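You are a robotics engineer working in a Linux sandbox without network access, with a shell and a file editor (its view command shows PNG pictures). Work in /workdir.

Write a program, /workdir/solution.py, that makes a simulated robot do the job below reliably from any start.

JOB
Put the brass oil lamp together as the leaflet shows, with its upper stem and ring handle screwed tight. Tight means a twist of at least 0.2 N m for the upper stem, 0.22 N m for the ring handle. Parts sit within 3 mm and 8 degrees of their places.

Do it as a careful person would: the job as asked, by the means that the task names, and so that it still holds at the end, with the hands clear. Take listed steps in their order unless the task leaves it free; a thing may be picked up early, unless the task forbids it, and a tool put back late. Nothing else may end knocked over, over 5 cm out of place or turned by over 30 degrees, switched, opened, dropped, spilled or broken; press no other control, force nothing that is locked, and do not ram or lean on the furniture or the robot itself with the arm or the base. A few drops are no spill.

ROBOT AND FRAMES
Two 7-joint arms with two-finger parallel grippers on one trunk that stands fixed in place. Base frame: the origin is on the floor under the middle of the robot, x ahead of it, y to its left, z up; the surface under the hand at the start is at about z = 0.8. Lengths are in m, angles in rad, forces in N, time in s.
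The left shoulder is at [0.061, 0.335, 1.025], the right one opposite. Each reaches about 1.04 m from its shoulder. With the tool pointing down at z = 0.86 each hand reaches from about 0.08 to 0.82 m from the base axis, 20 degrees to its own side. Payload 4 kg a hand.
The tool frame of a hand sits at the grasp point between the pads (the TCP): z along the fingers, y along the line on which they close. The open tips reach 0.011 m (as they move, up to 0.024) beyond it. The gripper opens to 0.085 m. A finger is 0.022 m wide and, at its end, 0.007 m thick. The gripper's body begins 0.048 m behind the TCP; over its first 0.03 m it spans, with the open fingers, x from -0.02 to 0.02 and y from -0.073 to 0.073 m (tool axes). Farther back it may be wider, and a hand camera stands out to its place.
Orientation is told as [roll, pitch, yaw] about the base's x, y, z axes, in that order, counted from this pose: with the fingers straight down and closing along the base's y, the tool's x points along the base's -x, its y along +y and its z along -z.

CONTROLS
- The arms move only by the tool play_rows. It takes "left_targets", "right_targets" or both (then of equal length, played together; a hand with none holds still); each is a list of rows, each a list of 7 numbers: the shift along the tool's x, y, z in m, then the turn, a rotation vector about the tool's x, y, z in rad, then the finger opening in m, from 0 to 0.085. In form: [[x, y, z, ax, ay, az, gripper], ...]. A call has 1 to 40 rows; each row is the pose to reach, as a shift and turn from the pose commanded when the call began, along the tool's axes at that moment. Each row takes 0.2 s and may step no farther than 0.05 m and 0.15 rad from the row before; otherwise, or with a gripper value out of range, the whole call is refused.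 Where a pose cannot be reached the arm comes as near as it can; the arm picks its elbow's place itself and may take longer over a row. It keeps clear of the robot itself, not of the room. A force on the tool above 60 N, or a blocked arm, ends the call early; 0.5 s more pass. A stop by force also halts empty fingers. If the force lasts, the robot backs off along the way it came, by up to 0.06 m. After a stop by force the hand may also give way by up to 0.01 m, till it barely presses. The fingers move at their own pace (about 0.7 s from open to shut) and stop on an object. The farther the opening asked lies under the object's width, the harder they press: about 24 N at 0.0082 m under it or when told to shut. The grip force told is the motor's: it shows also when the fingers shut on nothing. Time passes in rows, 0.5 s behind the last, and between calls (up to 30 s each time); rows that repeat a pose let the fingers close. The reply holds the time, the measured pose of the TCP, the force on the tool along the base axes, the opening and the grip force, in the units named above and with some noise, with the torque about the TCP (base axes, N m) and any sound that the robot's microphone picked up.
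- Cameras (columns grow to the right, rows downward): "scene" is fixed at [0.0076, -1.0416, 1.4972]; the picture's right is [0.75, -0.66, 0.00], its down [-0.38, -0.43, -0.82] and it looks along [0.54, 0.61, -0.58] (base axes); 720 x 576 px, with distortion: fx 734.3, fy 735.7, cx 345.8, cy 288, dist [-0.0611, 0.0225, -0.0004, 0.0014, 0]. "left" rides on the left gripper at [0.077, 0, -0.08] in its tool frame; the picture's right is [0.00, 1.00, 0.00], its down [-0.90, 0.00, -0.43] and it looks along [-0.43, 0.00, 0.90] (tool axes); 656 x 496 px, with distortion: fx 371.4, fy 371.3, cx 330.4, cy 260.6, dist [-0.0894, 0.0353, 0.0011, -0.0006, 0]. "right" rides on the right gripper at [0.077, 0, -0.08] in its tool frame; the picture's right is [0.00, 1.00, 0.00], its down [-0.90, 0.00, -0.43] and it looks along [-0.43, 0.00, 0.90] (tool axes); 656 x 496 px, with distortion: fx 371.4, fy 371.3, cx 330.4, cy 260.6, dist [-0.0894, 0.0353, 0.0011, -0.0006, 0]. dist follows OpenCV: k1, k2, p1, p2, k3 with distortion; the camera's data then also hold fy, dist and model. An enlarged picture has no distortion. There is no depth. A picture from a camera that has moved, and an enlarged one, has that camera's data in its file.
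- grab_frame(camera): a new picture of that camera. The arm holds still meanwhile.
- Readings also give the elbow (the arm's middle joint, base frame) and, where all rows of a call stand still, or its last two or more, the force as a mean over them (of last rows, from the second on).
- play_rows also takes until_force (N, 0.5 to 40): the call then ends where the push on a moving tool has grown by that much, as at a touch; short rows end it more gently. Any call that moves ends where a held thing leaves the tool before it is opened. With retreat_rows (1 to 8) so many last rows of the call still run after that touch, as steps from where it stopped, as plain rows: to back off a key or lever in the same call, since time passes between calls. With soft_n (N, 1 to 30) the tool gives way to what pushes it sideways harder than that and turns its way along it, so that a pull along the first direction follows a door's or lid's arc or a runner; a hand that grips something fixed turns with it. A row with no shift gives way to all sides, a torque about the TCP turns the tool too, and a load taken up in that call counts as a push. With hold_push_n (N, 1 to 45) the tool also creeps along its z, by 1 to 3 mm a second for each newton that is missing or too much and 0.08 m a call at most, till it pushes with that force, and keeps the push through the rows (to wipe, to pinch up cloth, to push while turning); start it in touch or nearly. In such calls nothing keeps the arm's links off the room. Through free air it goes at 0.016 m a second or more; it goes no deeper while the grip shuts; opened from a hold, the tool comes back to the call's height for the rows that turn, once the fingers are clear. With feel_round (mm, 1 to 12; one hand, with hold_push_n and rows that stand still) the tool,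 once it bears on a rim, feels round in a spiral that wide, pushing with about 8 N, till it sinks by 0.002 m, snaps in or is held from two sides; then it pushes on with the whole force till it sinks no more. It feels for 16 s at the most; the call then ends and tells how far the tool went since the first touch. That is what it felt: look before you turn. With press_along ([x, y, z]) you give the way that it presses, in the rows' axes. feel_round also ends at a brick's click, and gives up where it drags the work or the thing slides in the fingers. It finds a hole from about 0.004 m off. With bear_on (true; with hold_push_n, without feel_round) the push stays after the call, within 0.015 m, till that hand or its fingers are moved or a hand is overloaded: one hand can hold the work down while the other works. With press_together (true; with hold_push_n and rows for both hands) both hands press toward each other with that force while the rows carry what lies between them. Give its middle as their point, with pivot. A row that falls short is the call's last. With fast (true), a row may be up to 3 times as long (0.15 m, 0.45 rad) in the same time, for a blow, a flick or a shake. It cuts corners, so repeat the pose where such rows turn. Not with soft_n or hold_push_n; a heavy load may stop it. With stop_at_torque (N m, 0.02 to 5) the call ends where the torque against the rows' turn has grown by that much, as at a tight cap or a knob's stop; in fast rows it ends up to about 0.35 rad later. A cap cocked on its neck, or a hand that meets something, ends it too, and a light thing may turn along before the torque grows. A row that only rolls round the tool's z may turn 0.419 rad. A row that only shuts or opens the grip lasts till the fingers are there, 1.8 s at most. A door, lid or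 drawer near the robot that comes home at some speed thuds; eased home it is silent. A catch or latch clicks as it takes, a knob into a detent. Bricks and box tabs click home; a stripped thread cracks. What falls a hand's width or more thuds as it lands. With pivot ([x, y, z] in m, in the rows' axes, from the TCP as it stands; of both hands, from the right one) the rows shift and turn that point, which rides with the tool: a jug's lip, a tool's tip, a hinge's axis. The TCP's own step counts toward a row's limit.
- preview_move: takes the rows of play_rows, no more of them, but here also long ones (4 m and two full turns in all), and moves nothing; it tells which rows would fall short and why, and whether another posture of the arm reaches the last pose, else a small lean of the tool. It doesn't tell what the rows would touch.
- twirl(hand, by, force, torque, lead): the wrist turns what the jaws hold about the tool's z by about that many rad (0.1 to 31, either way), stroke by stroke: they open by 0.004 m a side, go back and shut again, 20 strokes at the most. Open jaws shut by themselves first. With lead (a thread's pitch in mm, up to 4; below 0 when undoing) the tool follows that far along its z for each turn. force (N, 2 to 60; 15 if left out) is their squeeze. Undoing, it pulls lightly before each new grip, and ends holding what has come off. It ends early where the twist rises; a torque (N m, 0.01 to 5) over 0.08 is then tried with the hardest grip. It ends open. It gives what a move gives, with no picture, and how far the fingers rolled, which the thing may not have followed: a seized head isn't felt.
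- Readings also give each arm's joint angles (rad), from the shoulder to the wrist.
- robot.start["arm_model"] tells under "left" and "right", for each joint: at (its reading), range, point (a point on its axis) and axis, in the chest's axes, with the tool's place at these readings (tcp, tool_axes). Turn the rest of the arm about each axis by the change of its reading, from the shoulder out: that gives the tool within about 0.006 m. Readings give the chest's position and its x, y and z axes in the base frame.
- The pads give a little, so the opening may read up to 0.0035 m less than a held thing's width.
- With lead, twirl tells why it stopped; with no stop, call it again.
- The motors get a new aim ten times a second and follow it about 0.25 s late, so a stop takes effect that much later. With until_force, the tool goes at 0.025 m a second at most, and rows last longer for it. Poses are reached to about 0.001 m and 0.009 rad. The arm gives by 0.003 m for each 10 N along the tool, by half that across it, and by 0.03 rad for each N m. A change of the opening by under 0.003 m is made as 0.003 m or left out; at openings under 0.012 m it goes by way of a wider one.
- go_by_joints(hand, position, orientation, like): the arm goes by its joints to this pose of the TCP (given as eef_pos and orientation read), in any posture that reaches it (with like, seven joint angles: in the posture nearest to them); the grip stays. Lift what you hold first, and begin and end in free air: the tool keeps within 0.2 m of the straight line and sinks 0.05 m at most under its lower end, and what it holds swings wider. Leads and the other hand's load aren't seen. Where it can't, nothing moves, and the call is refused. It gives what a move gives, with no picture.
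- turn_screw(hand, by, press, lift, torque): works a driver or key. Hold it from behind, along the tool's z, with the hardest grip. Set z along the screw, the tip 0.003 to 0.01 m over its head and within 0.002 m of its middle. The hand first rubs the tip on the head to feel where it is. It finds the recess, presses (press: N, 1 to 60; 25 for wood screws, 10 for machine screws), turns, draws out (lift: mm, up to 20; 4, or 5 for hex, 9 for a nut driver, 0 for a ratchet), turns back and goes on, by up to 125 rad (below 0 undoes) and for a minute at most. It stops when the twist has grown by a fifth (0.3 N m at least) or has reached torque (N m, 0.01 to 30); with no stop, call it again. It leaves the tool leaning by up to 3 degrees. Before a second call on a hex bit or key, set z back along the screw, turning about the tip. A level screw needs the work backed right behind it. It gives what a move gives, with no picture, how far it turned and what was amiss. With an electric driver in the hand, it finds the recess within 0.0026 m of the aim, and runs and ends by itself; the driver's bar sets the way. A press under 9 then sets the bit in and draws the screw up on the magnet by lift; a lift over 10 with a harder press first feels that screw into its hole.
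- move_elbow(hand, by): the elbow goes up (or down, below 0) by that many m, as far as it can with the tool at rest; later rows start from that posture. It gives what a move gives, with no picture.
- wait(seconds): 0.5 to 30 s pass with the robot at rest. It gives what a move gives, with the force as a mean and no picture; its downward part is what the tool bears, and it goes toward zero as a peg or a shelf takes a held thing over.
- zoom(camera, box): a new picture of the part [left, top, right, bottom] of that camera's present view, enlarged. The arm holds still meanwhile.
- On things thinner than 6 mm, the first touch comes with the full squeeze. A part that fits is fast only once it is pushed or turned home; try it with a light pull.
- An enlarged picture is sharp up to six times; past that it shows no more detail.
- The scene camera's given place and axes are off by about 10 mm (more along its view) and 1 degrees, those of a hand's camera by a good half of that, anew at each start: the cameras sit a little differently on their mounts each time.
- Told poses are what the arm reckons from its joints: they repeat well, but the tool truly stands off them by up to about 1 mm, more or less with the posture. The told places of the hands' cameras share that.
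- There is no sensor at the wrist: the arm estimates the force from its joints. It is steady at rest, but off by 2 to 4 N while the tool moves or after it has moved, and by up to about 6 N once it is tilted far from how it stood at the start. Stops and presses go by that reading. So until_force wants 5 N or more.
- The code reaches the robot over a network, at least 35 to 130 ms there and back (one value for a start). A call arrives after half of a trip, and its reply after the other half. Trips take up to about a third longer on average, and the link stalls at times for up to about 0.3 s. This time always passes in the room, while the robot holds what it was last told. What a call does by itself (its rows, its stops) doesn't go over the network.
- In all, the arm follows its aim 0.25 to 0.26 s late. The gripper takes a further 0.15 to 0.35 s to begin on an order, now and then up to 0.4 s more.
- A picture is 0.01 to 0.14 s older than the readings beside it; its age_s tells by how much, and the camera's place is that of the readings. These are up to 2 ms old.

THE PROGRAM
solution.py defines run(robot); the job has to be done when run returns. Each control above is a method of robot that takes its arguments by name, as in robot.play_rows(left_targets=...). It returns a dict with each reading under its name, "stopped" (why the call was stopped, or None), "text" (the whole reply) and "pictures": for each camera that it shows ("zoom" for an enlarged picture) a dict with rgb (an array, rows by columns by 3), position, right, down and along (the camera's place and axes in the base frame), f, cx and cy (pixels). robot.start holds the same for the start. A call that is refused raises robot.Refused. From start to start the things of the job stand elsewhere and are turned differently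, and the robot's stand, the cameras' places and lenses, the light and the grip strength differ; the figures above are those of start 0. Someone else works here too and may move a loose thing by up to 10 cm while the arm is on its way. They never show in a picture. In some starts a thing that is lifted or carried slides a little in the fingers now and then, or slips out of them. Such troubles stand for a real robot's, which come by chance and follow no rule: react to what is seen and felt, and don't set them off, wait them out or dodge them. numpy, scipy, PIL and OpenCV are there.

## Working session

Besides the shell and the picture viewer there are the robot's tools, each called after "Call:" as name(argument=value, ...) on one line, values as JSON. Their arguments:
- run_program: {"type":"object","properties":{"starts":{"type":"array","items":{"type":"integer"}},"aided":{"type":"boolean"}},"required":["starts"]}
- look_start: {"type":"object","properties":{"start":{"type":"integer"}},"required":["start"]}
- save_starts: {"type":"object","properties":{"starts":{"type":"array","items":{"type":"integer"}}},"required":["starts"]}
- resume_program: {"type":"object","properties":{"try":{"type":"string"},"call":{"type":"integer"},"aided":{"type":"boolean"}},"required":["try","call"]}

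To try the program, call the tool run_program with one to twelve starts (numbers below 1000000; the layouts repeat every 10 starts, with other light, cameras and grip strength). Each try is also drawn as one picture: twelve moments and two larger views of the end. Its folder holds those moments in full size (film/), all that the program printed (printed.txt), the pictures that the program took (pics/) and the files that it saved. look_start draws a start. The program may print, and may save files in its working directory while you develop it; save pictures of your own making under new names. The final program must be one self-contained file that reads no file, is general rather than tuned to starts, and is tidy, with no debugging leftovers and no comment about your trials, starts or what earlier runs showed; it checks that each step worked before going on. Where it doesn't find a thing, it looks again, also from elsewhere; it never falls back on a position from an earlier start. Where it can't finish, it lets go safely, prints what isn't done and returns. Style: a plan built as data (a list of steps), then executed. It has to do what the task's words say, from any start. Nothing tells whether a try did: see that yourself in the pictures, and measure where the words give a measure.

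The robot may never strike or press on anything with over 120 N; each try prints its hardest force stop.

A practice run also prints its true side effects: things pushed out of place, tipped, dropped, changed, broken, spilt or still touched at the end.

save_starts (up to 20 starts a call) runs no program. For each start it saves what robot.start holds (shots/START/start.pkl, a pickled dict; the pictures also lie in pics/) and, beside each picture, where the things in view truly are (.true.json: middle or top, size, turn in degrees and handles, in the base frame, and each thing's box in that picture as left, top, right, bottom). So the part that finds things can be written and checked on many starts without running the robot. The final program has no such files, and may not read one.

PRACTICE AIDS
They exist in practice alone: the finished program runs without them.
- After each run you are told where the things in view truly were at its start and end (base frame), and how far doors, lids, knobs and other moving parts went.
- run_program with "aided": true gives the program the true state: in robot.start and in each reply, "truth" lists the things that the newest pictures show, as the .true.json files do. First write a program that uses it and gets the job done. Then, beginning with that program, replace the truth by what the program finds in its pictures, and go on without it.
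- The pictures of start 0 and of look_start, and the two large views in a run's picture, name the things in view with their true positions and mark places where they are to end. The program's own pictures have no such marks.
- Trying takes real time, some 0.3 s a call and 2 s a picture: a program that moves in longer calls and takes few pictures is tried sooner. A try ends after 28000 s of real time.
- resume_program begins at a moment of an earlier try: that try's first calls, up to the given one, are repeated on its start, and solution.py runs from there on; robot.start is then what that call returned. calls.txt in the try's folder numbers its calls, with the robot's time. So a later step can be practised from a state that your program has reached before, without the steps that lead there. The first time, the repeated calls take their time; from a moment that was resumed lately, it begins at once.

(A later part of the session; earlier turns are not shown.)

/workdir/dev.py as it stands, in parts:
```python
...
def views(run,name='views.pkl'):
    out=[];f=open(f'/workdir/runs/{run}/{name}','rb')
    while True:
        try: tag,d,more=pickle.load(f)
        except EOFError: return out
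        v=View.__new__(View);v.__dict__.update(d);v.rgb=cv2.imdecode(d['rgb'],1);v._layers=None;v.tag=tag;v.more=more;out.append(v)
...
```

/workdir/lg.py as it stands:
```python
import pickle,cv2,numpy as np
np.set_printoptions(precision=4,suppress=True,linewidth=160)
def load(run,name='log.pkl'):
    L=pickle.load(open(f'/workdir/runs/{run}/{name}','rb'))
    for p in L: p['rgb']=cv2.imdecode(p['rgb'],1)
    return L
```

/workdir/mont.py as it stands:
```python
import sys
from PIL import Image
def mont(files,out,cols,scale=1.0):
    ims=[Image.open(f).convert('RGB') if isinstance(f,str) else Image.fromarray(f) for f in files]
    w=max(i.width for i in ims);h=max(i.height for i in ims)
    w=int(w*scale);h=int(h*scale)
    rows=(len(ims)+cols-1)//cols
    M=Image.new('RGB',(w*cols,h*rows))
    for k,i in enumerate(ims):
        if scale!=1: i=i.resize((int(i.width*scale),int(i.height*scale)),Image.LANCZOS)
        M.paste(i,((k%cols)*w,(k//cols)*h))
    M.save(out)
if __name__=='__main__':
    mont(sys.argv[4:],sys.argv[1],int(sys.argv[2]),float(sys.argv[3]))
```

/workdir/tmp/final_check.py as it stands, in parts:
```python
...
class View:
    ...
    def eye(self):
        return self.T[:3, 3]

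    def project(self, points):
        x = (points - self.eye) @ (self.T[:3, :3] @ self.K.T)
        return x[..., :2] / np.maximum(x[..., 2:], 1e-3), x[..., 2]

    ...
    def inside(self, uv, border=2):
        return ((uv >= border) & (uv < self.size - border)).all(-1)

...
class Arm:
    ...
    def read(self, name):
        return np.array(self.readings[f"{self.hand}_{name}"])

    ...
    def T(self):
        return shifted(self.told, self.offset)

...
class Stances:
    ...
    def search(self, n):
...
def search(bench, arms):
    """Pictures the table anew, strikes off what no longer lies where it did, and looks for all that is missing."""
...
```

```bash
cd /workdir && O=1 python3 -m tmp.v 072_start114 sight,watch 830 842 3 0.6 && cat src/e_fit.py
```

```text
# ---------------------------------------------------------------- fitting shapes to pictures

def first_hit(view, uv, bodies):
    """The depth at which the rays through these pixels first meet a (shape, pose) of the list."""
    depth = np.full(len(uv), np.inf)
    if not len(uv):
        return depth
    rays, low, high = view.rays(uv), uv.min(0), uv.max(0)
    for shape, T in bodies:
        C = inv(view.T) @ T
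        x = apply(C, shape.middle)
        if x[2] > 2 * shape.radius:
            centre, reach = (view.K @ x)[:2] / x[2], 1.6 * view.K[0, 0] * shape.radius / (x[2] - shape.radius)
            if (centre + reach < low).any() or (centre - reach > high).any():
                continue
        normals = shape.normals @ C[:3, :3].T
        offset = (normals * apply(C, shape.faces[:, 0])).sum(1)
        faces = apply(C, shape.faces[offset < 0].reshape(-1, 3)).reshape(-1, 4, 3)
        normals, offset = normals[offset < 0], offset[offset < 0]
        walls = np.cross(faces, np.roll(faces, -1, 1)).astype(np.float32)
        flat = rays.astype(np.float32)
        within = flat @ walls[:, 0].T <= 0
        for k in (1, 2, 3):
            within &= flat @ walls[:, k].T <= 0
        ray, face = np.nonzero(within)
        np.minimum.at(depth, ray, offset[face] / np.minimum((rays[ray] * normals[face]).sum(1), -1e-9))
    return depth


def visible_edges(view, shape, T, others, most=260):
    """Points on the outline and sharp edges of a shape that a view shows.

    Gives their places, outward directions in the picture, the lengths they stand for and
    whether each lies on the outline against the background.
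    """
    sight = unit(shape.edge_at - apply(inv(T), view.eye))
    facing = (shape.edge_normals * sight[:, None]).sum(2)
    contour = facing[:, 0] * facing[:, 1] < 0
    k = np.nonzero(contour | (shape.edge_sharp & (facing.max(1) < 0)))[0]
    k = k[view.inside(view.project(apply(T, shape.edge_at[k]))[0], 4)]
    share = max(1.0, len(k) / (2 * most))
    k = k[(np.arange(int(len(k) / share)) * share).astype(int)]
    at = apply(T, shape.edge_at[k])
    across = np.cross(shape.edge_along[k], sight[k])
    length = shape.edge_length[k] * np.linalg.norm(across, axis=1) * share
    across = unit(across) * np.where((across * shape.edge_normals[k].sum(1)).sum(1) < 0, -1, 1)[:, None]
    uv, depth = view.project(at)
    tangent = unit(view.project(at + MM * shape.edge_along[k] @ T[:3, :3].T)[0] - uv)
    normal = tangent[:, ::-1] * (1, -1)
    normal *= np.where((normal * (view.project(at + MM * across @ T[:3, :3].T)[0] - uv)).sum(1) < 0, -1, 1)[:, None]
    pixel = (view.K[0, 0] / depth)[:, None]
    own = first_hit(view, uv + normal * pixel * 0.15 * MM, [(shape, T)])
    keep = own > depth - 0.8 * MM
    outline = contour[k] & np.isinf(own)
    if others and keep.any():
        beside = np.concatenate([(uv + normal * pixel * side * MM)[keep] for side in (-0.7, 0.7)])
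        keep[keep] = first_hit(view, beside, others).reshape(2, -1).min(0) > depth[keep] - 1 * MM
    return at[keep], normal[keep], length[keep], outline[keep]


def find_edges(view, at, normal, outline, reach):
    """How far along its normal (m) the picture shows each edge point, and how clearly."""
    uv, depth = view.project(at)
    pixel = view.K[0, 0] / depth
    step = np.maximum(reach * pixel / 12, 0.5)
    index = np.arange(-16, 17)
    line = uv[:, None] + normal[:, None] * (step[:, None] * index)[..., None]
    aside = (normal[:, ::-1] * (1, -1) * np.clip(0.3 * MM * pixel, 0.7, 2.5)[:, None])[:, None]
    profile = sum(cv2.remap(view.layers, (line + side * aside).astype(np.float32), None, cv2.INTER_LINEAR,
                            borderMode=cv2.BORDER_REPLICATE) for side in (-1, 0, 1)) / 3
    wide = (step < 0.8)[:, None, None]
    slope = np.where(wide, profile[:, 6:-2] - profile[:, 2:-6], profile[:, 5:-3] - profile[:, 3:-5])
    contrast = np.sqrt((slope[..., :3] ** 2) @ np.float32([1, 3, 3]))
    total = np.cumsum(profile[..., 3], 1) - profile[..., 3] / 2
    drop = (2 * total[:, 4:-4] - total[:, :-8] - total[:, 8:]) / 4
    strength = contrast / (contrast + 0.35) * np.where(outline[:, None], 0.45 + 0.9 * np.maximum(drop, -0.3), 0.6)
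    offset = index[4:-4] * (step / pixel)[:, None]
    best = (strength * np.exp(-0.5 * (offset / reach) ** 2))[:, 1:-1].argmax(1) + 1
    rows = np.arange(len(at))
    for _ in range(2):
        best = np.clip(best + contrast[rows[:, None], best[:, None] + (-1, 0, 1)].argmax(1) - 1, 1, 23)
    a, b, c = (contrast[rows, best + d] for d in (-1, 0, 1))
    fine = np.clip((a - c) / np.minimum(2 * (a - 2 * b + c), -1e-6), -0.5, 0.5)
    return offset[rows, best] + fine * step / pixel, strength[rows, best]


@dataclass
class Guess:
    """Where a shape is thought to be, and how far that may be off along and about the axes of a frame.

    swell: by how much the true outline may be fuller or leaner than the shape's.
    A fit moves it, and notes for each view how long its visible edges are and how much of them the picture bears out.
    """
    shape: Shape
    T: np.ndarray
    slack: tuple
    frame: np.ndarray = None
    swell: float = 0.0
    shown: np.ndarray = None
    borne: np.ndarray = None

    @property
    def support(self):
        return self.borne.sum() / max(self.shown.sum(), 1e-9)

    @property
    def clear(self):
        """Whether the pictures together, or one of them alone, bear the guess out."""
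        return (self.borne.sum() > 0.4 * self.shown.sum() + 2 * MM) or (self.borne > 0.45 * self.shown + 5 * MM).any()


def fit(guesses, views, others=(), reaches=(4, 2.5, 1.5, 0.8), drifts=0.0, together=0.0):
    """Moves the guesses till their edges lie on those in the views; gives each view's drift, then their slide as one.

    drifts tells how far each camera may be off, together how far that slide may be; a guess with a frame keeps out of it.
    """
    frames = [pose(p=apply(guess.T, guess.shape.middle)) if guess.frame is None else guess.frame for guess in guesses]
    starts = [guess.T for guess in guesses]
    drifts = np.r_[np.repeat(np.broadcast_to(drifts, len(views)), 3), together, together, 0]
    prior = np.maximum(np.r_[np.ravel([(*guess.slack, guess.swell) for guess in guesses]), drifts], 1e-6) ** -2
    state = np.zeros(len(prior))
    own, offsets = state[:7 * len(guesses)].reshape(-1, 7), state[7 * len(guesses):].reshape(-1, 3)
    for reach in reaches:
        found = [np.empty((0, 5 + len(state)))]
        for (n, guess), (k, view) in itertools.product(enumerate(guesses), enumerate(views)):
            about = [*others, *((other.shape, other.T) for other in guesses if other is not guess)]
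            about = [(shape, shifted(T, offsets[k])) for shape, T in about] + fingers_in(view)
            at, normal, length, outline = visible_edges(view, guess.shape, shifted(guess.T, offsets[k]), about)
            if len(at) >= 3:
                uv, depth = view.project(at)
                push = np.c_[normal, -(normal * view.rays(uv)[:, :2]).sum(1)] @ view.T[:3, :3].T
                local, J = push @ frames[n][:3, :3], np.zeros((len(at), len(state)))
                J[:, 7 * n:7 * n + 7] = np.c_[local, np.cross(apply(inv(frames[n]), at) - own[n, :3], local), outline]
                J[:, own.size + 3 * k:own.size + 3 * k + 3], J[:, -3:] = push, push * (guess.frame is None)
                found.append(np.c_[(*find_edges(view, at, normal, outline, reach * MM), length * np.where(outline, 1.0, 0.6),
                                    depth / view.K[0, 0], np.full(len(at), n * len(views) + k), J)])
        (gap, strength, length, size, pair), J = np.concatenate(found)[:, :5].T, np.concatenate(found)[:, 5:]
        sharp, move = np.maximum(0.15 * MM, 0.45 * size), np.zeros(len(state))
        for tolerance in (0.6, 0.4, 0.25, 0.2, 0.2):
            scale = np.maximum(sharp, tolerance * reach * MM)
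            w = np.maximum(strength, 0) * length / (3 * MM) / (scale ** 2 + (gap - J @ move) ** 2) ** 2 * scale ** 2
            move = np.linalg.solve(J.T @ (J * w[:, None]) + np.diag(prior), J.T @ (w * gap) - prior * state)
        offsets += move[own.size:].reshape(-1, 3)
        close = np.exp(-0.5 * ((gap - J @ move) / (2 * sharp)) ** 2) * ramp(strength, 0.05, 0.25)
        shown, borne = (np.bincount(pair.astype(int), length * share, len(guesses) * len(views)).reshape(len(guesses), -1)
                        for share in (1.0, close))
        for n, (guess, step) in enumerate(zip(guesses, move[:own.size].reshape(-1, 7))):
            own[n, :6] = np.r_[own[n, :3] + step[:3], rotvec(rot(step[3:6]) @ rot(own[n, 3:6]))]
            change = frames[n] @ pose(rot(own[n, 3:6]), own[n, :3]) @ inv(frames[n])
            guess.T = shifted(change @ starts[n], offsets[-1] * (guess.frame is None))
            guess.shown, guess.borne = shown[n], borne[n]
    return offsets
```

View /workdir/tmp/o.png

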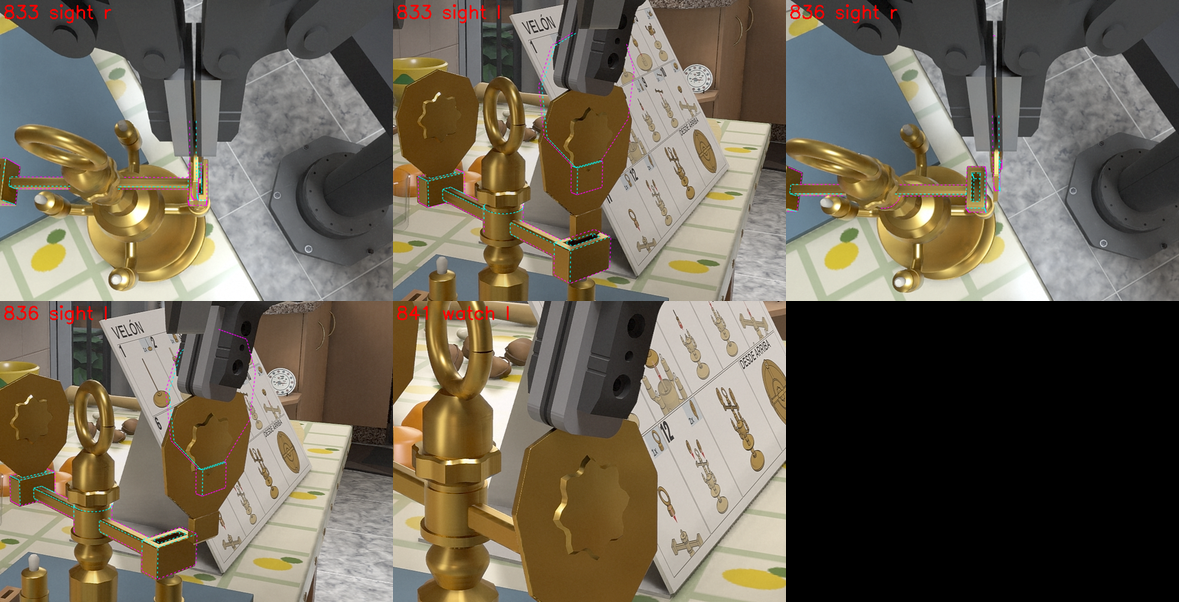

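```bash
cd /workdir && cat > tmp/t130.py <<'E'
import glob,re
rows=[]
for f in sorted(glob.glob('runs/0[4-7]*_start*/log.txt')):
    run=f.split('/')[1]
    if run[:3] not in ('048','049','050','051','071','072'): continue
    L=open(f).read().split('\n')
    idx=[i for i,l in enumerate(L) if 'sight upper stem' in l]
    if not idx: continue
    i=idx[0]
    plan=[l for l in L[:i] if 'plan upper stem' in l and 'None' not in l][-1]
    j=next((k for k in range(i,len(L)) if ' over ' in L[k]),None)
    if j is None: continue
    seg=[]
    for l in L[j-1:j+14]:
        if 'CHECKPOINT' in l or ' slid ' in l: break
        seg.append(l)
    F=[(np_:=re.search(r'F \[(.*?)\]',l)) and [float(x) for x in np_.group(1).split()] for l in seg if 'play_rows' in l]
    op=next((k for k,l in enumerate([l for l in seg if 'play_rows' in l]) if re.search(r'gap [\d.]+/0',l)),None)
    if not op: continue
    d=[round(a-b,1) for a,b in zip(F[op-1],F[op])]
    ent=[re.sub(r'.*(entry|slide)',r'\1',l) for l in seg if ' entry ' in l or ' slide ' in l]
    w=re.search(r' w(\d+)',plan).group(1);tilt=re.findall(r'tilt (\d+)',plan)[1]
    thud=any('thud' in l for l in L[i:j+16])
    print(run[4:],'w'+w,'t'+tilt,d,re.sub(' +',' ',' '.join(ent)),'THUD' if thud else '')
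E
python3 tmp/t130.py; grep -n "short" tmp/e*.py | grep -i "stem" | cut -c1-220 | head -5
```

```text
start60 w26 t70 [-1.7, -4.4, -2.9] entry False [-0.23 -0.69 -7.96] 
start61 w26 t70 [2.5, 0.9, -0.8] entry False [ 0.6 -0.55 -7.67] 
start62 w26 t70 [-1.7, 1.7, 0.1] entry False [ 0.46 0.54 -8. ] 
start64 w26 t85 [-0.6, -1.1, 0.1] entry False [ 0.22 -0.57 -7.69] 
start65 w8 t75 [-0.2, -0.1, -0.6] entry False [-0.32 0.42 -7.49] 
start66 w26 t85 [-0.3, -0.5, 1.6] entry False [ 0.34 -0.06 -7.26] 
start68 w8 t50 [0.2, -0.2, -1.4] entry False [-0.03 0.23 -7.5 ] 
start69 w8 t115 [2.6, -1.8, -0.5] entry False [ 0.4 -0.8 -7.92] 
start70 w26 t50 [2.2, 0.6, 1.0] entry False [ 0.09 -0.24 -7.95] 
start71 w26 t70 [-1.3, -1.5, -0.3] entry False [-0.11 0.5 -7.39] 
start72 w26 t70 [-0.1, -0.2, -0.1] entry False [-0.06 -0.3 -7.71] 
start73 w26 t30 [-1.0, -0.2, -0.4] entry False [ 0.47 -0.02 -7.46] 
start74 w26 t85 [-0.4, 0.8, 2.4] entry False [-0.06 0.24 -7.28] 
start75 w8 t80 [0.7, 0.7, -0.6] entry False [-0.3 0.57 -7.46] 
start76 w8 t100 [0.8, 1.6, -1.4] entry False [-0.16 -0.43 -7.61] 
start78 w8 t100 [-0.5, 1.5, 0.6] entry False [-0.11 0.38 -7.16] 
start79 w8 t115 [1.4, 2.8, -0.3] entry True [ 0.2 1.34 -7.26] 
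start80 w26 t70 [-1.8, 0.6, 1.9] entry False [-0.18 0.11 -7.27] 
start81 w26 t70 [1.9, -1.6, -1.1] entry False [ 0.5 -0.28 -8.1 ] 
start82 w26 t60 [-3.6, -1.3, 1.2] entry False [-1.01 -0.19 -7.16] 
start83 w26 t40 [0.5, 0.8, 1.2] entry False [-0.09 0.17 -7.26] 
start84 w26 t85 [0.4, 1.0, -2.0] entry False [ 0.11 -0.33 -7.55] 
start85 w8 t85 [-1.5, 1.6, 3.8] entry False [ 0.16 0.72 -7.2 ] 
start86 w8 t100 [0.0, -0.5, -0.4] entry False [ 0.03 0.21 -8.02] 
start87 w26 t75 [0.4, -0.1, 0.1] entry False [ 0.49 0.31 -7.63] 
start88 w8 t50 [-0.9, -0.7, 1.0] entry False [ 0.18 -0.13 -7.45] 
start89 w8 t115 [-1.1, -1.5, -0.7] entry True [-0.22 1. -5.62] 
start91 w26 t70 [0.9, 0.5, -0.8] entry False [ 0.02 -0.15 -7.92] 
start92 w26 t85 [1.1, -3.1, -0.3] entry False [ 0.09 -0.58 -7.66] 
start93 w26 t40 [-1.8, -2.4, 5.2] entry False [-0.2 -0.63 -6.72] slide False [-0.3 -0.63 0.28] 
start94 w26 t85 [-0.5, 0.1, -0.9] entry False [-0.17 0.05 -7.36] 
start95 w8 t85 [-2.3, 2.4, -0.1] entry False [-0.32 1.25 -7.06] 
start96 w8 t100 [-0.5, 3.4, 4.1] entry False [-0.18 0.66 -6.88] slide False [-0.18 0.66 0.02] 
start97 w26 t75 [0.8, -0.1, -1.7] entry False [ 0.06 -0.19 -7.1 ] 
start98 w8 t50 [0.7, -0.6, -1.0] entry False [ 0.28 -0.71 -7.48] 
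start99 w26 t75 [-2.2, 2.8, 3.6] entry False [-0.26 1.35 -6.69] slide False [-0.16 1.35 0.21] THUD
start100 w26 t50 [-0.5, -0.6, 2.2] entry False [ 0.16 -0.44 -7.21] 
start101 w26 t70 [0.5, 0.4, -1.3] entry False [ 0.05 -0.12 -7.58] 
start102 w26 t60 [2.2, 1.1, 3.9] entry False [ 0.16 0.1 -6.82] slide False [0.16 0. 0.18] 
start103 w26 t65 [-0.1, 0.5, -0.1] entry False [ 0.31 -0.05 -7.55] 
start104 w26 t85 [0.5, -0.2, 1.6] entry False [ 0.22 -0.58 -7.5 ] 
start105 w8 t80 [1.4, -1.8, 1.9] entry False [-0.15 0.09 -7.21] 
start106 w8 t100 [-1.0, -0.6, 0.0] entry False [-0.05 0.17 -7.16] 
start107 w8 t85 [-1.5, 0.7, 1.2] entry False [-0.3 0.43 -7.33] 
start108 w8 t40 [0.7, 1.0, 0.0] entry False [ 0.24 0.13 -7.32] 
start109 w8 t120 [1.8, 1.9, -0.6] entry False [ 0.02 0.4 -7.26] 
start110 w26 t50 [-0.6, 0.0, -0.6] entry False [-0.61 -0.34 -7.5 ] 
start111 w26 t70 [-0.2, 0.0, 0.2] entry True [ 0.27 0.1 -7.42] 
start112 w26 t70 [-0.3, -0.8, -0.4] entry False [-0.01 0.09 -7.6 ] 
start113 w26 t40 [-2.5, 0.9, -0.5] entry False [ 0.32 0.65 -7.03] 
start114 w26 t85 [-0.4, -0.4, -0.6] entry False [-0.27 -0.37 -7.2 ] 
start115 w8 t80 [-1.2, -2.2, -0.7] entry False [ 0.04 -0.57 -7.5 ] 
start116 w8 t100 [-0.2, 4.1, 2.8] entry False [-0.4 0.61 -6.96] slide False [-0.5 0.71 0.04] THUD
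start117 w26 t75 [-0.2, -0.7, 0.0] entry True [ 0.11 0.04 -7.34] 
start118 w8 t40 [1.3, -0.3, 0.0] entry False [-0.34 0.41 -7.86] 
start119 w8 t115 [-1.0, 2.0, -1.9] entry False [-0.53 0.76 -7.46] 
```

```bash
cd /workdir && grep -rn "short *=" tmp/*.py tmp/src_backup_0*/p_steps.py | grep -v "def \|^tmp/final" | cut -c1-210 | head -20; ls -d tmp/src_backup*; ls runs | cut -c1-3 | uniq | tr '\n' ' '; for r in 024 026 031 036; do f=$(ls -d runs/${r}_*| head -1); grep -n "mount, STEM\|STEM, FOOT\|mount, RING" $f/solution.py | cut -c1-150; done
```

```text
tmp/xlib.py:5:    short = lambda t: "%s %.0f%s" % (t["name"].split()[-1][:4], t["yaw"], "/%d" % t["tilt"] if t["tilt"] else "")
tmp/src_backup_029/p_steps.py:167:    Step(mount, STEM, FOOT, (0, 0, 165), 7, short=-1),
tmp/src_backup_029/p_steps.py:171:    Step(mount, RING, STEM, (0, 0, 72), 4, short=-3),
tmp/src_backup_035/p_steps.py:186:    Step(mount, STEM, FOOT, (0, 0, 165), 7, short=-1),
tmp/src_backup_035/p_steps.py:190:    Step(mount, RING, STEM, (0, 0, 71.5), 4.5, short=-2.5),
tmp/src_backup_036/p_steps.py:193:    Step(mount, STEM, FOOT, (0, 0, 165), 7, short=-1),
tmp/src_backup_036/p_steps.py:197:    Step(mount, RING, STEM, (0, 0, 71.5), 4.5, short=-2.5),
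tmp/src_backup_048/p_steps.py:207:    Step(mount, STEM, FOOT, (0, 0, 165), 7, short=-1),
tmp/src_backup_048/p_steps.py:211:    Step(mount, RING, STEM, (0, 0, 71.5), 4.5, short=-2.5),
tmp/src_backup_049/p_steps.py:217:    Step(mount, STEM, FOOT, (0, 0, 165), 7, short=-1),
tmp/src_backup_049/p_steps.py:221:    Step(mount, RING, STEM, (0, 0, 71.5), 4.5, short=-2.5),
tmp/src_backup_050/p_steps.py:218:    Step(mount, STEM, FOOT, (0, 0, 165), 7, short=-1),
tmp/src_backup_050/p_steps.py:222:    Step(mount, RING, STEM, (0, 0, 71.5), 4.5, short=-2.5),
tmp/src_backup_051/p_steps.py:256:    Step(mount, STEM, FOOT, (0, 0, 165), 7, short=-1),
tmp/src_backup_051/p_steps.py:260:    Step(mount, RING, STEM, (0, 0, 71.5), 4.5, short=-2.5),
tmp/src_backup_070/p_steps.py:259:    Step(mount, STEM, FOOT, (0, 0, 165), 7, short=-1),
tmp/src_backup_070/p_steps.py:263:    Step(mount, RING, STEM, (0, 0, 71.5), 4.5, short=-2.5),
tmp/src_backup_072/p_steps.py:264:    Step(mount, STEM, FOOT, (0, 0, 165), 7, short=-1),
tmp/src_backup_072/p_steps.py:268:    Step(mount, RING, STEM, (0, 0, 71.5), 4.5, short=-2.5),
tmp/src_backup_029
tmp/src_backup_035
tmp/src_backup_036
tmp/src_backup_048
tmp/src_backup_049
tmp/src_backup_050
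tmp/src_backup_051
tmp/src_backup_070
tmp/src_backup_072
002 003 004 005 006 007 008 009 010 011 012 013 014 015 016 017 018 019 020 021 022 023 024 025 026 027 028 029 030 031 032 033 034 035 036 037 038 039 040 041 042 043 044 045 046 047 048 049 050 051 053 054 055 056 057 058 059 060 061 062 063 064 065 066 067 068 069 070 071 072 2246:    Step(mount, STEM, FOOT, (0, 0, 165), 7, short=-1),
2250:    Step(mount, RING, STEM, (0, 0, 72), 4, short=-3),
2248:    Step(mount, STEM, FOOT, (0, 0, 165), 7, short=-1),
2252:    Step(mount, RING, STEM, (0, 0, 72), 4, short=-3),
2323:    Step(mount, STEM, FOOT, (0, 0, 165), 7, short=-1),
2327:    Step(mount, RING, STEM, (0, 0, 71.5), 4.5, short=-2.5),
2467:    Step(mount, STEM, FOOT, (0, 0, 165), 7, short=-1),
2471:    Step(mount, RING, STEM, (0, 0, 71.5), 4.5, short=-2.5),
```

```bash
cd /workdir && n=$(grep -n "plan upper stem" runs/048_start67/log.txt | tail -1 | cut -d: -f2 | awk '{print $2}'); grep -n "thud\|SETBACK\|CHECKPOINT s9\|CHECKPOINT s10" runs/048_start67/log.txt | head -5 | cut -c1-150; grep -B16 -m1 thud runs/048_start67/log.txt | grep -v zoom | sed 's/  */ /g' | cut -c1-190; echo; grep -B9 -m1 thud runs/051_start99/log.txt | grep -v zoom | sed 's/  */ /g' | cut -c1-190; for r in 048_start68 050_start87 051_start93 051_start95; do echo $r; grep -B7 -m1 thud runs/$r/log.txt | grep -v zoom | sed 's/  */ /g;s/play_rows //' | cut -c1-170; done
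```

```text
527:# 391 cpu97 CHECKPOINT s9
540:# 399 cpu104 SETBACK mount the upper stem the fingers met something on the way to the upper stem
621:# 467 cpu113 SETBACK mount the upper stem the fingers met something on the way to the upper stem
697:# 530 cpu121 SETBACK mount the upper stem the fingers met something on the way to the upper stem
774:# 594 cpu129 SETBACK mount the upper stem the fingers met something on the way to the upper stem
# 720 cpu148 pick upper stem right [0.79] [276.] [-0.89 -0.75 -0.04] 0.29
721 t1315 play_rows r n1 [ 0.87 0.68 -0.4 -0.22 0.16 -0.12 85. ] -> [ 780.7 -354.5 861.3] F [-1.7 -0.4 0.9] M [ 0.03 -0.51 0.15] gap 85.3/0 
722 t1318 play_rows r n10 [-0.08 0.38 45.62 0.09 -0.13 0.04 85. ] {'until_force': 12} -> [ 785.9 -376.5 820.6] F [-1.2 -0.7 1.3] M [ 0.1 -0.49 0.21] gap 85.3/0 
723 t1319 play_rows r n1 [0. 0. 0. 0. 0. 0. 0.] -> [ 786.1 -376.2 821. ] F [-0.5 -0.7 1.2] M [ 0.08 -0.42 0.12] gap 77.1/39 
# 723 cpu148 gripped 77.10 77.29 39.3
724 t1321 play_rows r n5 [ 17.16 -0.65 -30.95 0. 0. 0. 0. ] -> [ 785.6 -376.4 856.8] F [-1.9 -0.6 0.9] M [ 0.11 -0.73 0.06] gap 77.1/39 
725 t1326 go_by_joints r {'position': [0.6, -0.15, 1.2]} -> [ 600. -149.4 1200.3] F [-2.5 0. 0.4] M [-0.22 -0.59 -0.07] gap 77.1/39 
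726 t1330 go_by_joints r {'position': [0.613, 0.152, 0.92]} -> [612.8 152.4 919.7] F [-2.2 -0.5 -0.1] M [-0.11 -0.41 0.03] gap 77.1/40 
727 t1331 play_rows r n2 [-26.83 1.59 47.57 -0.08 0.09 -0.32 0. ] -> [612.8 151.2 864.6] F [-1.6 -0.8 -1.6] M [ 0.07 -0.37 0.08] gap 77.1/40 
728 t1332 play_rows r n1 [ 1.04 -0.21 0.1 0.11 -0.13 0.29 0. ] -> [613.4 152.1 865.7] F [-0.7 0.1 -2. ] M [-0.04 -0.26 0.11] gap 77.1/40 
729 t1335 play_rows r n16 [-15.46 0.12 27.66 0.08 -0.01 0.23 0. ] {'until_force': 7} -> [613. 152.1 835.2] F [-3.5 0.6 0.9] M [-0.29 -0.58 -0.07] gap 77.1/40 
730 t1336 play_rows r n1 [ 0. 0. 0. 0. 0. 0. 85.] -> [613. 152.2 834.2] F [-2.9 0.7 0.5] M [-0.25 -0.62 0.04] gap 85.3/0 
731 t1338 play_rows r n4 [ 0.11 -0.03 -45. 0. 0. 0. 85. ] -> [604.6 132.1 873.6] F [-2.2 0.3 1.2] M [-0.34 -0.42 -0.12] gap 85.3/0 
# 731 cpu149 sites 1 (upper stem)
732 t1342 go_by_joints r {'position': [0.587, -0.124, 0.989]} -> [ 587.2 -124. 989.4] F [-1. -0.6 0.5] M [-0.05 -0.24 -0.09] gap 85.3/0 
 TEXT heard: thud, thud, thud, thud

# 555 cpu169 line up [ 0.21 -0.56 0. ] [-0.05 0.46 0.11] (0.93 0.00 0.58 0.67)
# 555 cpu169 poor sight [0.81 0.66] [nan nan]
# 555 cpu170 sight upper stem [0.81 0.66] [ 1.33 -0.24 1.45] [0.42 0.83 0.63] lamp [nan nan] [0. 0.] [0. 0. 0.] 0.00
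556 t1055 play_rows r n7 [-21.84 -17.01 -60.53 -0.63 -0.6 -0.46 0. ] -> [563.2 49.6 997.8] F [-1.2 5.7 -0.7] M [-0.48 0.03 0.44] gap 25.7/24 
557 t1056 play_rows r n4 [-5.72 -0.48 2.2 -0.22 -0.16 0.07 0. ] -> [561.3 50.4 991.7] F [-0.9 5. -1.4] M [-0.28 -0.09 0.54] gap 25.7/24 
# 557 cpu170 over [-1.36 0.35 0.01]
558 t1060 play_rows r n13 [-11.76 1.08 2.61 0.34 -0.04 -0.08 0. ] {'until_force': 6} -> [562.4 51.4 981. ] F [-1.3 6.9 0.5] M [-0.27 -0.05 0.6 ] gap 25.7/24 
# 558 cpu170 entry False [-0.26 1.35 -6.69]
559 t1061 play_rows r n2 [-1.64 -0.11 -0.96 0.07 0.19 0.07 0. ] {'until_force': 10} -> [562.5 51.4 980.9] F [-2.3 7. 2.9] M [-0.16 -0.01 0.5 ] gap 25.7/24 
 TEXT heard: thud, thud
048_start68
# 426 cpu86 pick oil font right [0.48] [417.] [ 0.44 -0.67 -0.09] -0.11
427 t652 r n1 [-0.03 -0.19 -0.1 -0.52 0.01 -0.17 39. ] -> [569.5 4.4 941.4] F [-1.5 2.6 -0.9] M [-0.27 0.15 -0.59] gap 39.3/0 
428 t654 r n9 [ 0.19 -0.09 44.73 0.08 0.19 0.22 39. ] {'until_force': 12} -> [581.8 46.8 933.4] F [-1.9 1.7 -1.4] M [-0.12 -0.06 -0.46] gap 39.3/0 
429 t660 r n1 [ 0. 0. 0. 0. 0. 0. 15.] -> [582.1 46.6 934.3] F [-2.1 1.9 -1.8] M [-0.04 0.01 -0.59] gap 17.9/6 
430 t662 l n1 [ 0. 0. 0. 0. 0. 0. 23.] -> [ 606.9 119.3 1000.5] F [-0.6 -1.6 0.9] M [0.02 0.13 0.23] gap 26.8/21 
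431 t665 l n8 [ 0. 0. 0. 0. 0. 169.17 23. ] {'stop_at_torque': 0.25} -> [606.5 119.3 999.8] F [-1. -3.1 0.9] M [ 0.02 -0.08 0.11] gap 26.8/21 
 TEXT heard: thud, thud, thud, thud
050_start87
472 t865 r n8 [ 0. 0. 0. 0. 0. 169.68 23. ] {'stop_at_torque': 0.25} -> [594.1 -38.9 996.8] F [ 0.9 -3.1 1.9] M [0.06 0.25 0.07] gap 25.3/16 
473 t866 r n1 [ 0. 0. 0. 0. 0. 0. 44.] -> [594.9 -38.2 998. ] F [-0.9 1.3 2. ] M [-0.13 -0.18 0.04] gap 43.5/0 
# 473 cpu120 wring 3.14 0.25 False 2.97 twist 0.03 [594.18 -38.58] 3.45 wound 0.88 25.30 16.1
474 t870 r n8 [ -0. -0. -0. -0. -0. -180.01 44. ] -> [594.7 -38.2 997.2] F [-1.6 0.7 3.8] M [-0.01 -0.28 0. ] gap 43.5/0 
475 t870 r n1 [-0.21 -0.2 -0.05 0. 0. 0. 44. ] -> [594.6 -38.1 997.5] F [-1.5 0.7 3.6] M [-0.01 -0.27 0.01] gap 43.5/0 
476 t872 r n1 [ 0. 0. 0. 0. 0. 0. 23.] -> [594.5 -38. 997.6] F [-1. 0.7 3.7] M [-0.02 -0.19 0.01] gap 25.6/16 
477 t878 r n8 [ 0. 0. 0. 0. 0. 179.31 23. ] {'stop_at_torque': 0.25} -> [594.3 -39. 997.3] F [-0.4 -1.5 1.9] M [-0.32 0.02 0.18] gap 25.6/16 
 TEXT heard: thud, thud, thud
051_start93
431 t741 r n7 [ 0. 0. 0. 0. 0. 158.4 23. ] {'stop_at_torque': 0.25} -> [558.8 -39.6 996.7] F [-0.5 -4. -0.8] M [ 0.03 -0.3 0.05] gap 26.9/18 
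432 t743 r n1 [ 0. 0. 0. 0. 0. 0. 44.] -> [558.5 -38. 996.8] F [-0.1 -1.1 -0.9] M [ 0.2 -0.02 0.12] gap 44.4/0 
# 432 cpu115 wring 3.14 0.25 False 2.76 twist -0.07 [559.06 -39.12] 3.74 wound 0.44 26.90 18.0
433 t746 r n8 [ -0. -0. -0. -0. -0. -180.01 44. ] -> [558.6 -38.5 996.7] F [-0.9 -0.7 -0.9] M [ 0.08 -0.16 0.02] gap 44.4/0 
434 t747 r n1 [-0.68 0.57 -0.7 0. 0. 0. 44. ] -> [559.5 -39.4 997.6] F [-0.8 -1.5 -1.7] M [ 0.17 -0.18 0.03] gap 44.4/0 
435 t748 r n1 [ 0. 0. 0. 0. 0. 0. 23.] -> [558.8 -39.1 997.6] F [-1.4 -1. -0.7] M [ 0.04 -0.29 0.01] gap 26.4/18 
436 t752 r n8 [ 0. 0. 0. 0. 0. 161.78 23. ] {'stop_at_torque': 0.25} -> [559. -39.6 997.1] F [ 0.2 -1.9 -1.5] M [-0.03 -0.21 -0.18] gap 26.4/18 
 TEXT heard: thud
051_start95
# 447 cpu128 pick oil font right [0.55] [383.] [0.21 1.67 0.04] -0.21
448 t766 r n1 [ 0.65 -0.16 2.69 -0.37 0.15 -0.06 39. ] -> [524. -17.8 929.7] F [-0.2 -1. -1.6] M [ 0.37 -0.28 0.45] gap 39.1/0 
449 t768 r n9 [-0.29 0.57 44.67 -0.03 0.21 -0.06 39. ] {'until_force': 12} -> [532.6 26.2 928.6] F [-1.2 -1.2 -0.9] M [ 0.27 -0.37 0.37] gap 39.1/0 
450 t769 r n1 [0. 0. 0. 0. 0. 0. 0.] -> [532.5 26.1 928.9] F [-1. -1.4 -1.3] M [ 0.25 -0.37 0.4 ] gap 17.7/20 
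# 450 cpu128 braced 17.70 19.5 [-1. -1.4 -1.3]
451 t771 l n1 [ 0. 0. 0. 0. 0. 0. 23.] -> [563.5 93.9 997.9] F [-1.6 1. 2.8] M [-0.25 -0.47 0.01] gap 25.5/19 
452 t775 l n8 [ 0. 0. 0. 0. 0. 171.58 23. ] {'stop_at_torque': 0.25} -> [563.7 93.9 997.4] F [2.3 1.4 1.5] M [-0.08 -0.17 -0.12] gap 25.5/18 
 TEXT heard: thud, thud
```

```bash
cd /workdir && cat tmp/v.py; cat dev.py | head -70; cat src/d_view.py | head -64
```

```text
"""montage of kept views: run tag(s) first_call last_call [cols] [scale]; O=1 overlays expected, O=2 fitted"""
from dev import *
run,tags,a,b=sys.argv[1:5];cols=int(sys.argv[5]) if sys.argv[5:] else 4;sc=float(sys.argv[6]) if sys.argv[6:] else .55
ims=[];O=os.environ.get('O')
for v in views(run):
    if v.tag in tags.split(',') and int(a)<=v.more['call']<=int(b):
        m=v.more;bodies=[(KIND[m['kind']].shape,m['T'])] if 'kind' in m and O else []
        if 'host' in m and bodies: bodies.append((KIND[m['host']].shape,m['H']))
        others=[(KIND[n].shape,T) for n,T in m.get('others',[])]
        if 'fitted' in m and O: bodies,others=[(KIND[n].shape,T) for n,T in m['fitted']],[]
        im=overlay(v,bodies,others,flip=v.T[2,1]>0)
        cv2.putText(im,'%d %s %s'%(m['call'],v.tag,v.hand[0]),(5,30),0,1,(255,0,0),2);ims.append(im)
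mont(ims,'tmp/o.png',cols,sc)
"""dev helpers: loads src modules into one namespace"""
import glob,os,sys,pickle,time,json
sys.path.insert(0,'/workdir')
for _f in sorted(glob.glob('/workdir/src/[a-x]_*.py')):
    exec(compile(open(_f).read(),_f,'exec'),globals())
def keep(v,*a,**k): return v
VERBOSE=True
def note(*w):
    if VERBOSE: print(*map(_fmt,w))
from mont import mont
from lg import load
def overlay(v,bodies,others=(),crop=None,up=1,gamma=0.75,flip=False,col=None):
    im=(255*(v.rgb/255.)**gamma).astype(np.uint8)
    if up!=1: im=cv2.resize(im,None,fx=up,fy=up,interpolation=cv2.INTER_CUBIC)
    allp=[]
    for i,(s,T) in enumerate(bodies):
        at,n,l,o=visible_edges(v,s,T,[*others,*[b for j,b in enumerate(bodies) if j!=i],*fingers_in(v)],most=3000)
        uv=(v.project(at)[0]+.5)*up-.5; allp.append(uv)
        for p,k,nn in zip(uv,o,n):
            t=np.array([nn[1],-nn[0]])*1.5
            cv2.line(im,tuple(((p-t)*16).astype(int).tolist()),tuple(((p+t)*16).astype(int).tolist()),col or ((255,0,255) if k else (0,255,255)),1,cv2.LINE_AA,4)
    if crop is not None and len(np.concatenate(allp)):
        P=np.concatenate(allp);a=np.maximum(P.min(0)-crop,0).astype(int);b=(P.max(0)+crop).astype(int);im=im[a[1]:b[1],a[0]:b[0]]
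    return np.ascontiguousarray(im[::-1,::-1] if flip else im)
def views(run,name='views.pkl'):
    out=[];f=open(f'/workdir/runs/{run}/{name}','rb')
    while True:
        try: tag,d,more=pickle.load(f)
        except EOFError: return out
        v=View.__new__(View);v.__dict__.update(d);v.rgb=cv2.imdecode(d['rgb'],1);v._layers=None;v.tag=tag;v.more=more;out.append(v)
KIND={k.name:k for k in KINDS}
def truth(start):
    d={}
    for c in ('scene','left','right'):
        for t in json.load(open(f'/workdir/shots/{start%10}/pics/000_{c}.true.json'))['things']: d[(t['name'],tuple(t['centre']))]=t
    return [t for t in d.values() if t['name'] in KIND]
def truth_thing(t):
    k=KIND[t['name']];R=rot(UP*t['yaw']*DEG)
    return Thing(k,pose(R,np.array(t['centre'])-R@k.shape.middle))
def state(run,name):
    f=sorted(glob.glob(f'/workdir/runs/{run}/state_*_{name}.pkl'))[0]
    return restore(f,None)
def survey_views(run):
    b,arms=state(run,'survey')[:2]
    for a in arms.values(): a.gain=np.ones(3,np.float32)
    V=[arms[v.hand].correct(v) for v in views(run) if v.tag=='survey']
    for a in arms.values(): balance(a,V[::2],b.table)
    return b,arms,[arms[v.hand].correct(v) for v in V]
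SURVEYS=['011_start10','011_start11','011_start12','011_start13','010_start4','010_start5','011_start16','011_start17','012_start18','012_start19']
def start_of(run): return int(run.split('start')[1])
CLOSE=['013_start2%d'%i for i in range(5)]+['014_start2%d'%i for i in range(5,10)]

# ---------------------------------------------------------------- pictures

class View:
    """One picture without distortion, with the place of its camera."""

    def __init__(self, picture, hand, gap, told_tool):
        self.hand, self.gap, self.told_tool = hand, gap, told_tool
        self.K = np.array([[picture["f"], 0, picture["cx"]],
                           [0, picture.get("fy", picture["f"]), picture["cy"]], [0, 0, 1]])
        self.rgb = np.ascontiguousarray(picture["rgb"])
        if "dist" in picture:
            self.rgb = cv2.undistort(self.rgb, self.K, np.array(picture["dist"]))
        axes = np.stack([picture["right"], picture["down"], picture["along"]], 1)
        self.T = self.told = pose(rot(rotvec(axes)), picture["position"])
        self.tool, self.gain = told_tool, np.ones(3, np.float32)
        self.size = np.array(self.rgb.shape[1::-1])

    @property
    def eye(self):
        return self.T[:3, 3]

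    def project(self, points):
        x = (points - self.eye) @ (self.T[:3, :3] @ self.K.T)
        return x[..., :2] / np.maximum(x[..., 2:], 1e-3), x[..., 2]

    def rays(self, uv):
        """Directions in the camera's axes, of depth one."""
        return np.concatenate([uv, np.ones(uv.shape[:-1] + (1,))], -1) @ np.linalg.inv(self.K).T

    def inside(self, uv, border=2):
        return ((uv >= border) & (uv < self.size - border)).all(-1)

    def onto_plane(self, image, origin, cell, shape):
        """An image of this view as it falls on a level grid; rows run along x, columns along y."""
        grid = np.array([[0, cell, origin[0]], [cell, 0, origin[1]], [0, 0, origin[2]], [0, 0, 1]])
        return cv2.warpPerspective(image, self.K @ inv(self.T)[:3] @ grid, shape[::-1],
                                   flags=cv2.INTER_LINEAR | cv2.WARP_INVERSE_MAP)

    def layers(self):
        """Lightness, two hues and how much like brass each pixel looks."""
        smooth = cv2.GaussianBlur(self.rgb.astype(np.float32), (0, 0), 0.8)
        r, g, b = np.moveaxis(np.log(smooth * self.gain + 12), 2, 0)
        warm, yellow = r - g, g - b
        glint, dark = ramp(smooth[..., 0], 233, 250), ramp(g, 4.6, 3.9)
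        printed = ramp(g, 4.6, 4.85) * ramp(warm - 0.1 * yellow, 0.13, 0.07) * (1 - glint)
        brass = ramp(yellow + 0.14 * dark, 0.3, 0.46) * ramp(warm + 0.06 * dark, -0.06, 0.0)
        brass *= ramp(warm - 0.5 * yellow, 0.26, 0.14) * (1 - printed)
        return np.dstack([g, warm, yellow, brass]).astype(np.float32)

    def brass(self):
        """Two bytes a pixel: how much like brass or a glint on brass it looks, and whether it shows the scene."""
        light, brass = self.layers[..., 0], self.layers[..., 3]
        wide = np.ones((int(self.K[0, 0] / 34) | 1,) * 2)
        glints = np.maximum(cv2.morphologyEx(brass, cv2.MORPH_CLOSE, wide) * ramp(light, 4.9, 5.1), 0.6 * (self.rgb[..., 1] > 247))
        self.forget()
        return (np.dstack([np.maximum(brass, glints), np.ones_like(brass)]) * unhidden(self)[..., None] * 255).astype(np.uint8)

    def forget(self):
        self.__dict__.pop("layers", None)
```

```bash
cd /workdir && python3 - <<'E'
from dev import *
for run,c,w in (('072_start116',(0.607,0.07,0.878),0.07),('072_start110',(0.615,-0.091,0.878),0.07),('072_start114',(0.55,-0.07,0.85),0.09)):
    tiles=[]
    for tag,v,more in views(run):
        if more['call']<(467 if '116' in run else 600 if '110' in run else 846): continue
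        uv,d=v.project(np.array(c))
        r=w*v.K[0,0]/d
        if d>0.05 and v.inside(uv[None],0.5*r)[0] and r>85:
            M=np.c_[np.eye(2)*150/r,150-uv*150/r]
            t=cv2.warpAffine(v.rgb,M,(300,300))[40:260].copy()
            cv2.putText(t,'%d %s %.0f'%(more['call'],tag,r),(3,14),0,0.5,(255,0,0),1)
            tiles.append((r,t))
    print(run,len(tiles))
    tiles=[t for r,t in tiles[::max(1,len(tiles)//8)][:8]]
    tiles+= [np.zeros((220,300,3),np.uint8)]*(8-len(tiles))
    globals().setdefault('ALL',[]).append(np.vstack([np.hstack(tiles[:4]),np.hstack(tiles[4:])]))
cv2.imwrite('tmp/o.png',np.vstack(ALL)[...,::-1])
E
```

```text
Traceback (most recent call last):
  File "<stdin>", line 4, in <module>
TypeError: cannot unpack non-iterable View object
```

View /workdir/tmp/o.png

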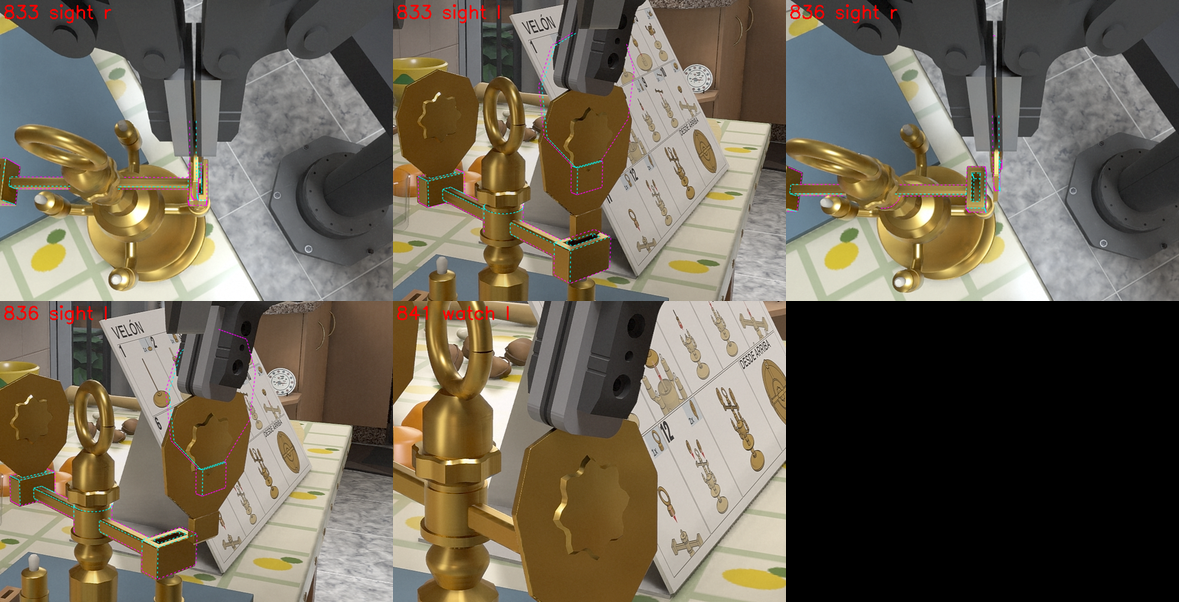

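```bash
cd /workdir && cat > tmp/t131.py <<'E'
from dev import *
ALL=[]
for run,c,w,a in (('072_start116',(0.607,0.07,0.878),0.07,467),('072_start110',(0.615,-0.091,0.878),0.07,600),('072_start114',(0.55,-0.07,0.85),0.09,846)):
    tiles=[]
    for v in views(run):
        if v.more['call']<a: continue
        uv,d=v.project(np.array(c))
        r=w*v.K[0,0]/max(d,1e-3)
        if d>0.05 and v.inside(uv[None],0.3*r)[0] and r>60:
            M=np.c_[np.eye(2)*150/r,150-uv*150/r]
            t=cv2.warpAffine(v.rgb,M,(300,300))[40:260].copy()
            if v.T[2,1]>0: t=t[::-1,::-1].copy()
            cv2.putText(t,'%d %s %.0f'%(v.more['call'],v.tag,r),(3,14),0,0.5,(255,0,0),1)
            tiles.append((r,t))
    print(run,len(tiles))
    tiles.sort(key=lambda t:-t[0])
    tiles=[t for r,t in tiles[:24:3]]
    tiles+= [np.zeros((220,300,3),np.uint8)]*(8-len(tiles))
    ALL.append(np.vstack([np.hstack(tiles[:4]),np.hstack(tiles[4:])]))
cv2.imwrite('tmp/o.png',np.vstack(ALL)[...,::-1])
E
python3 -m tmp.t131
```

```text
072_start116 130
072_start110 79
072_start114 74
```

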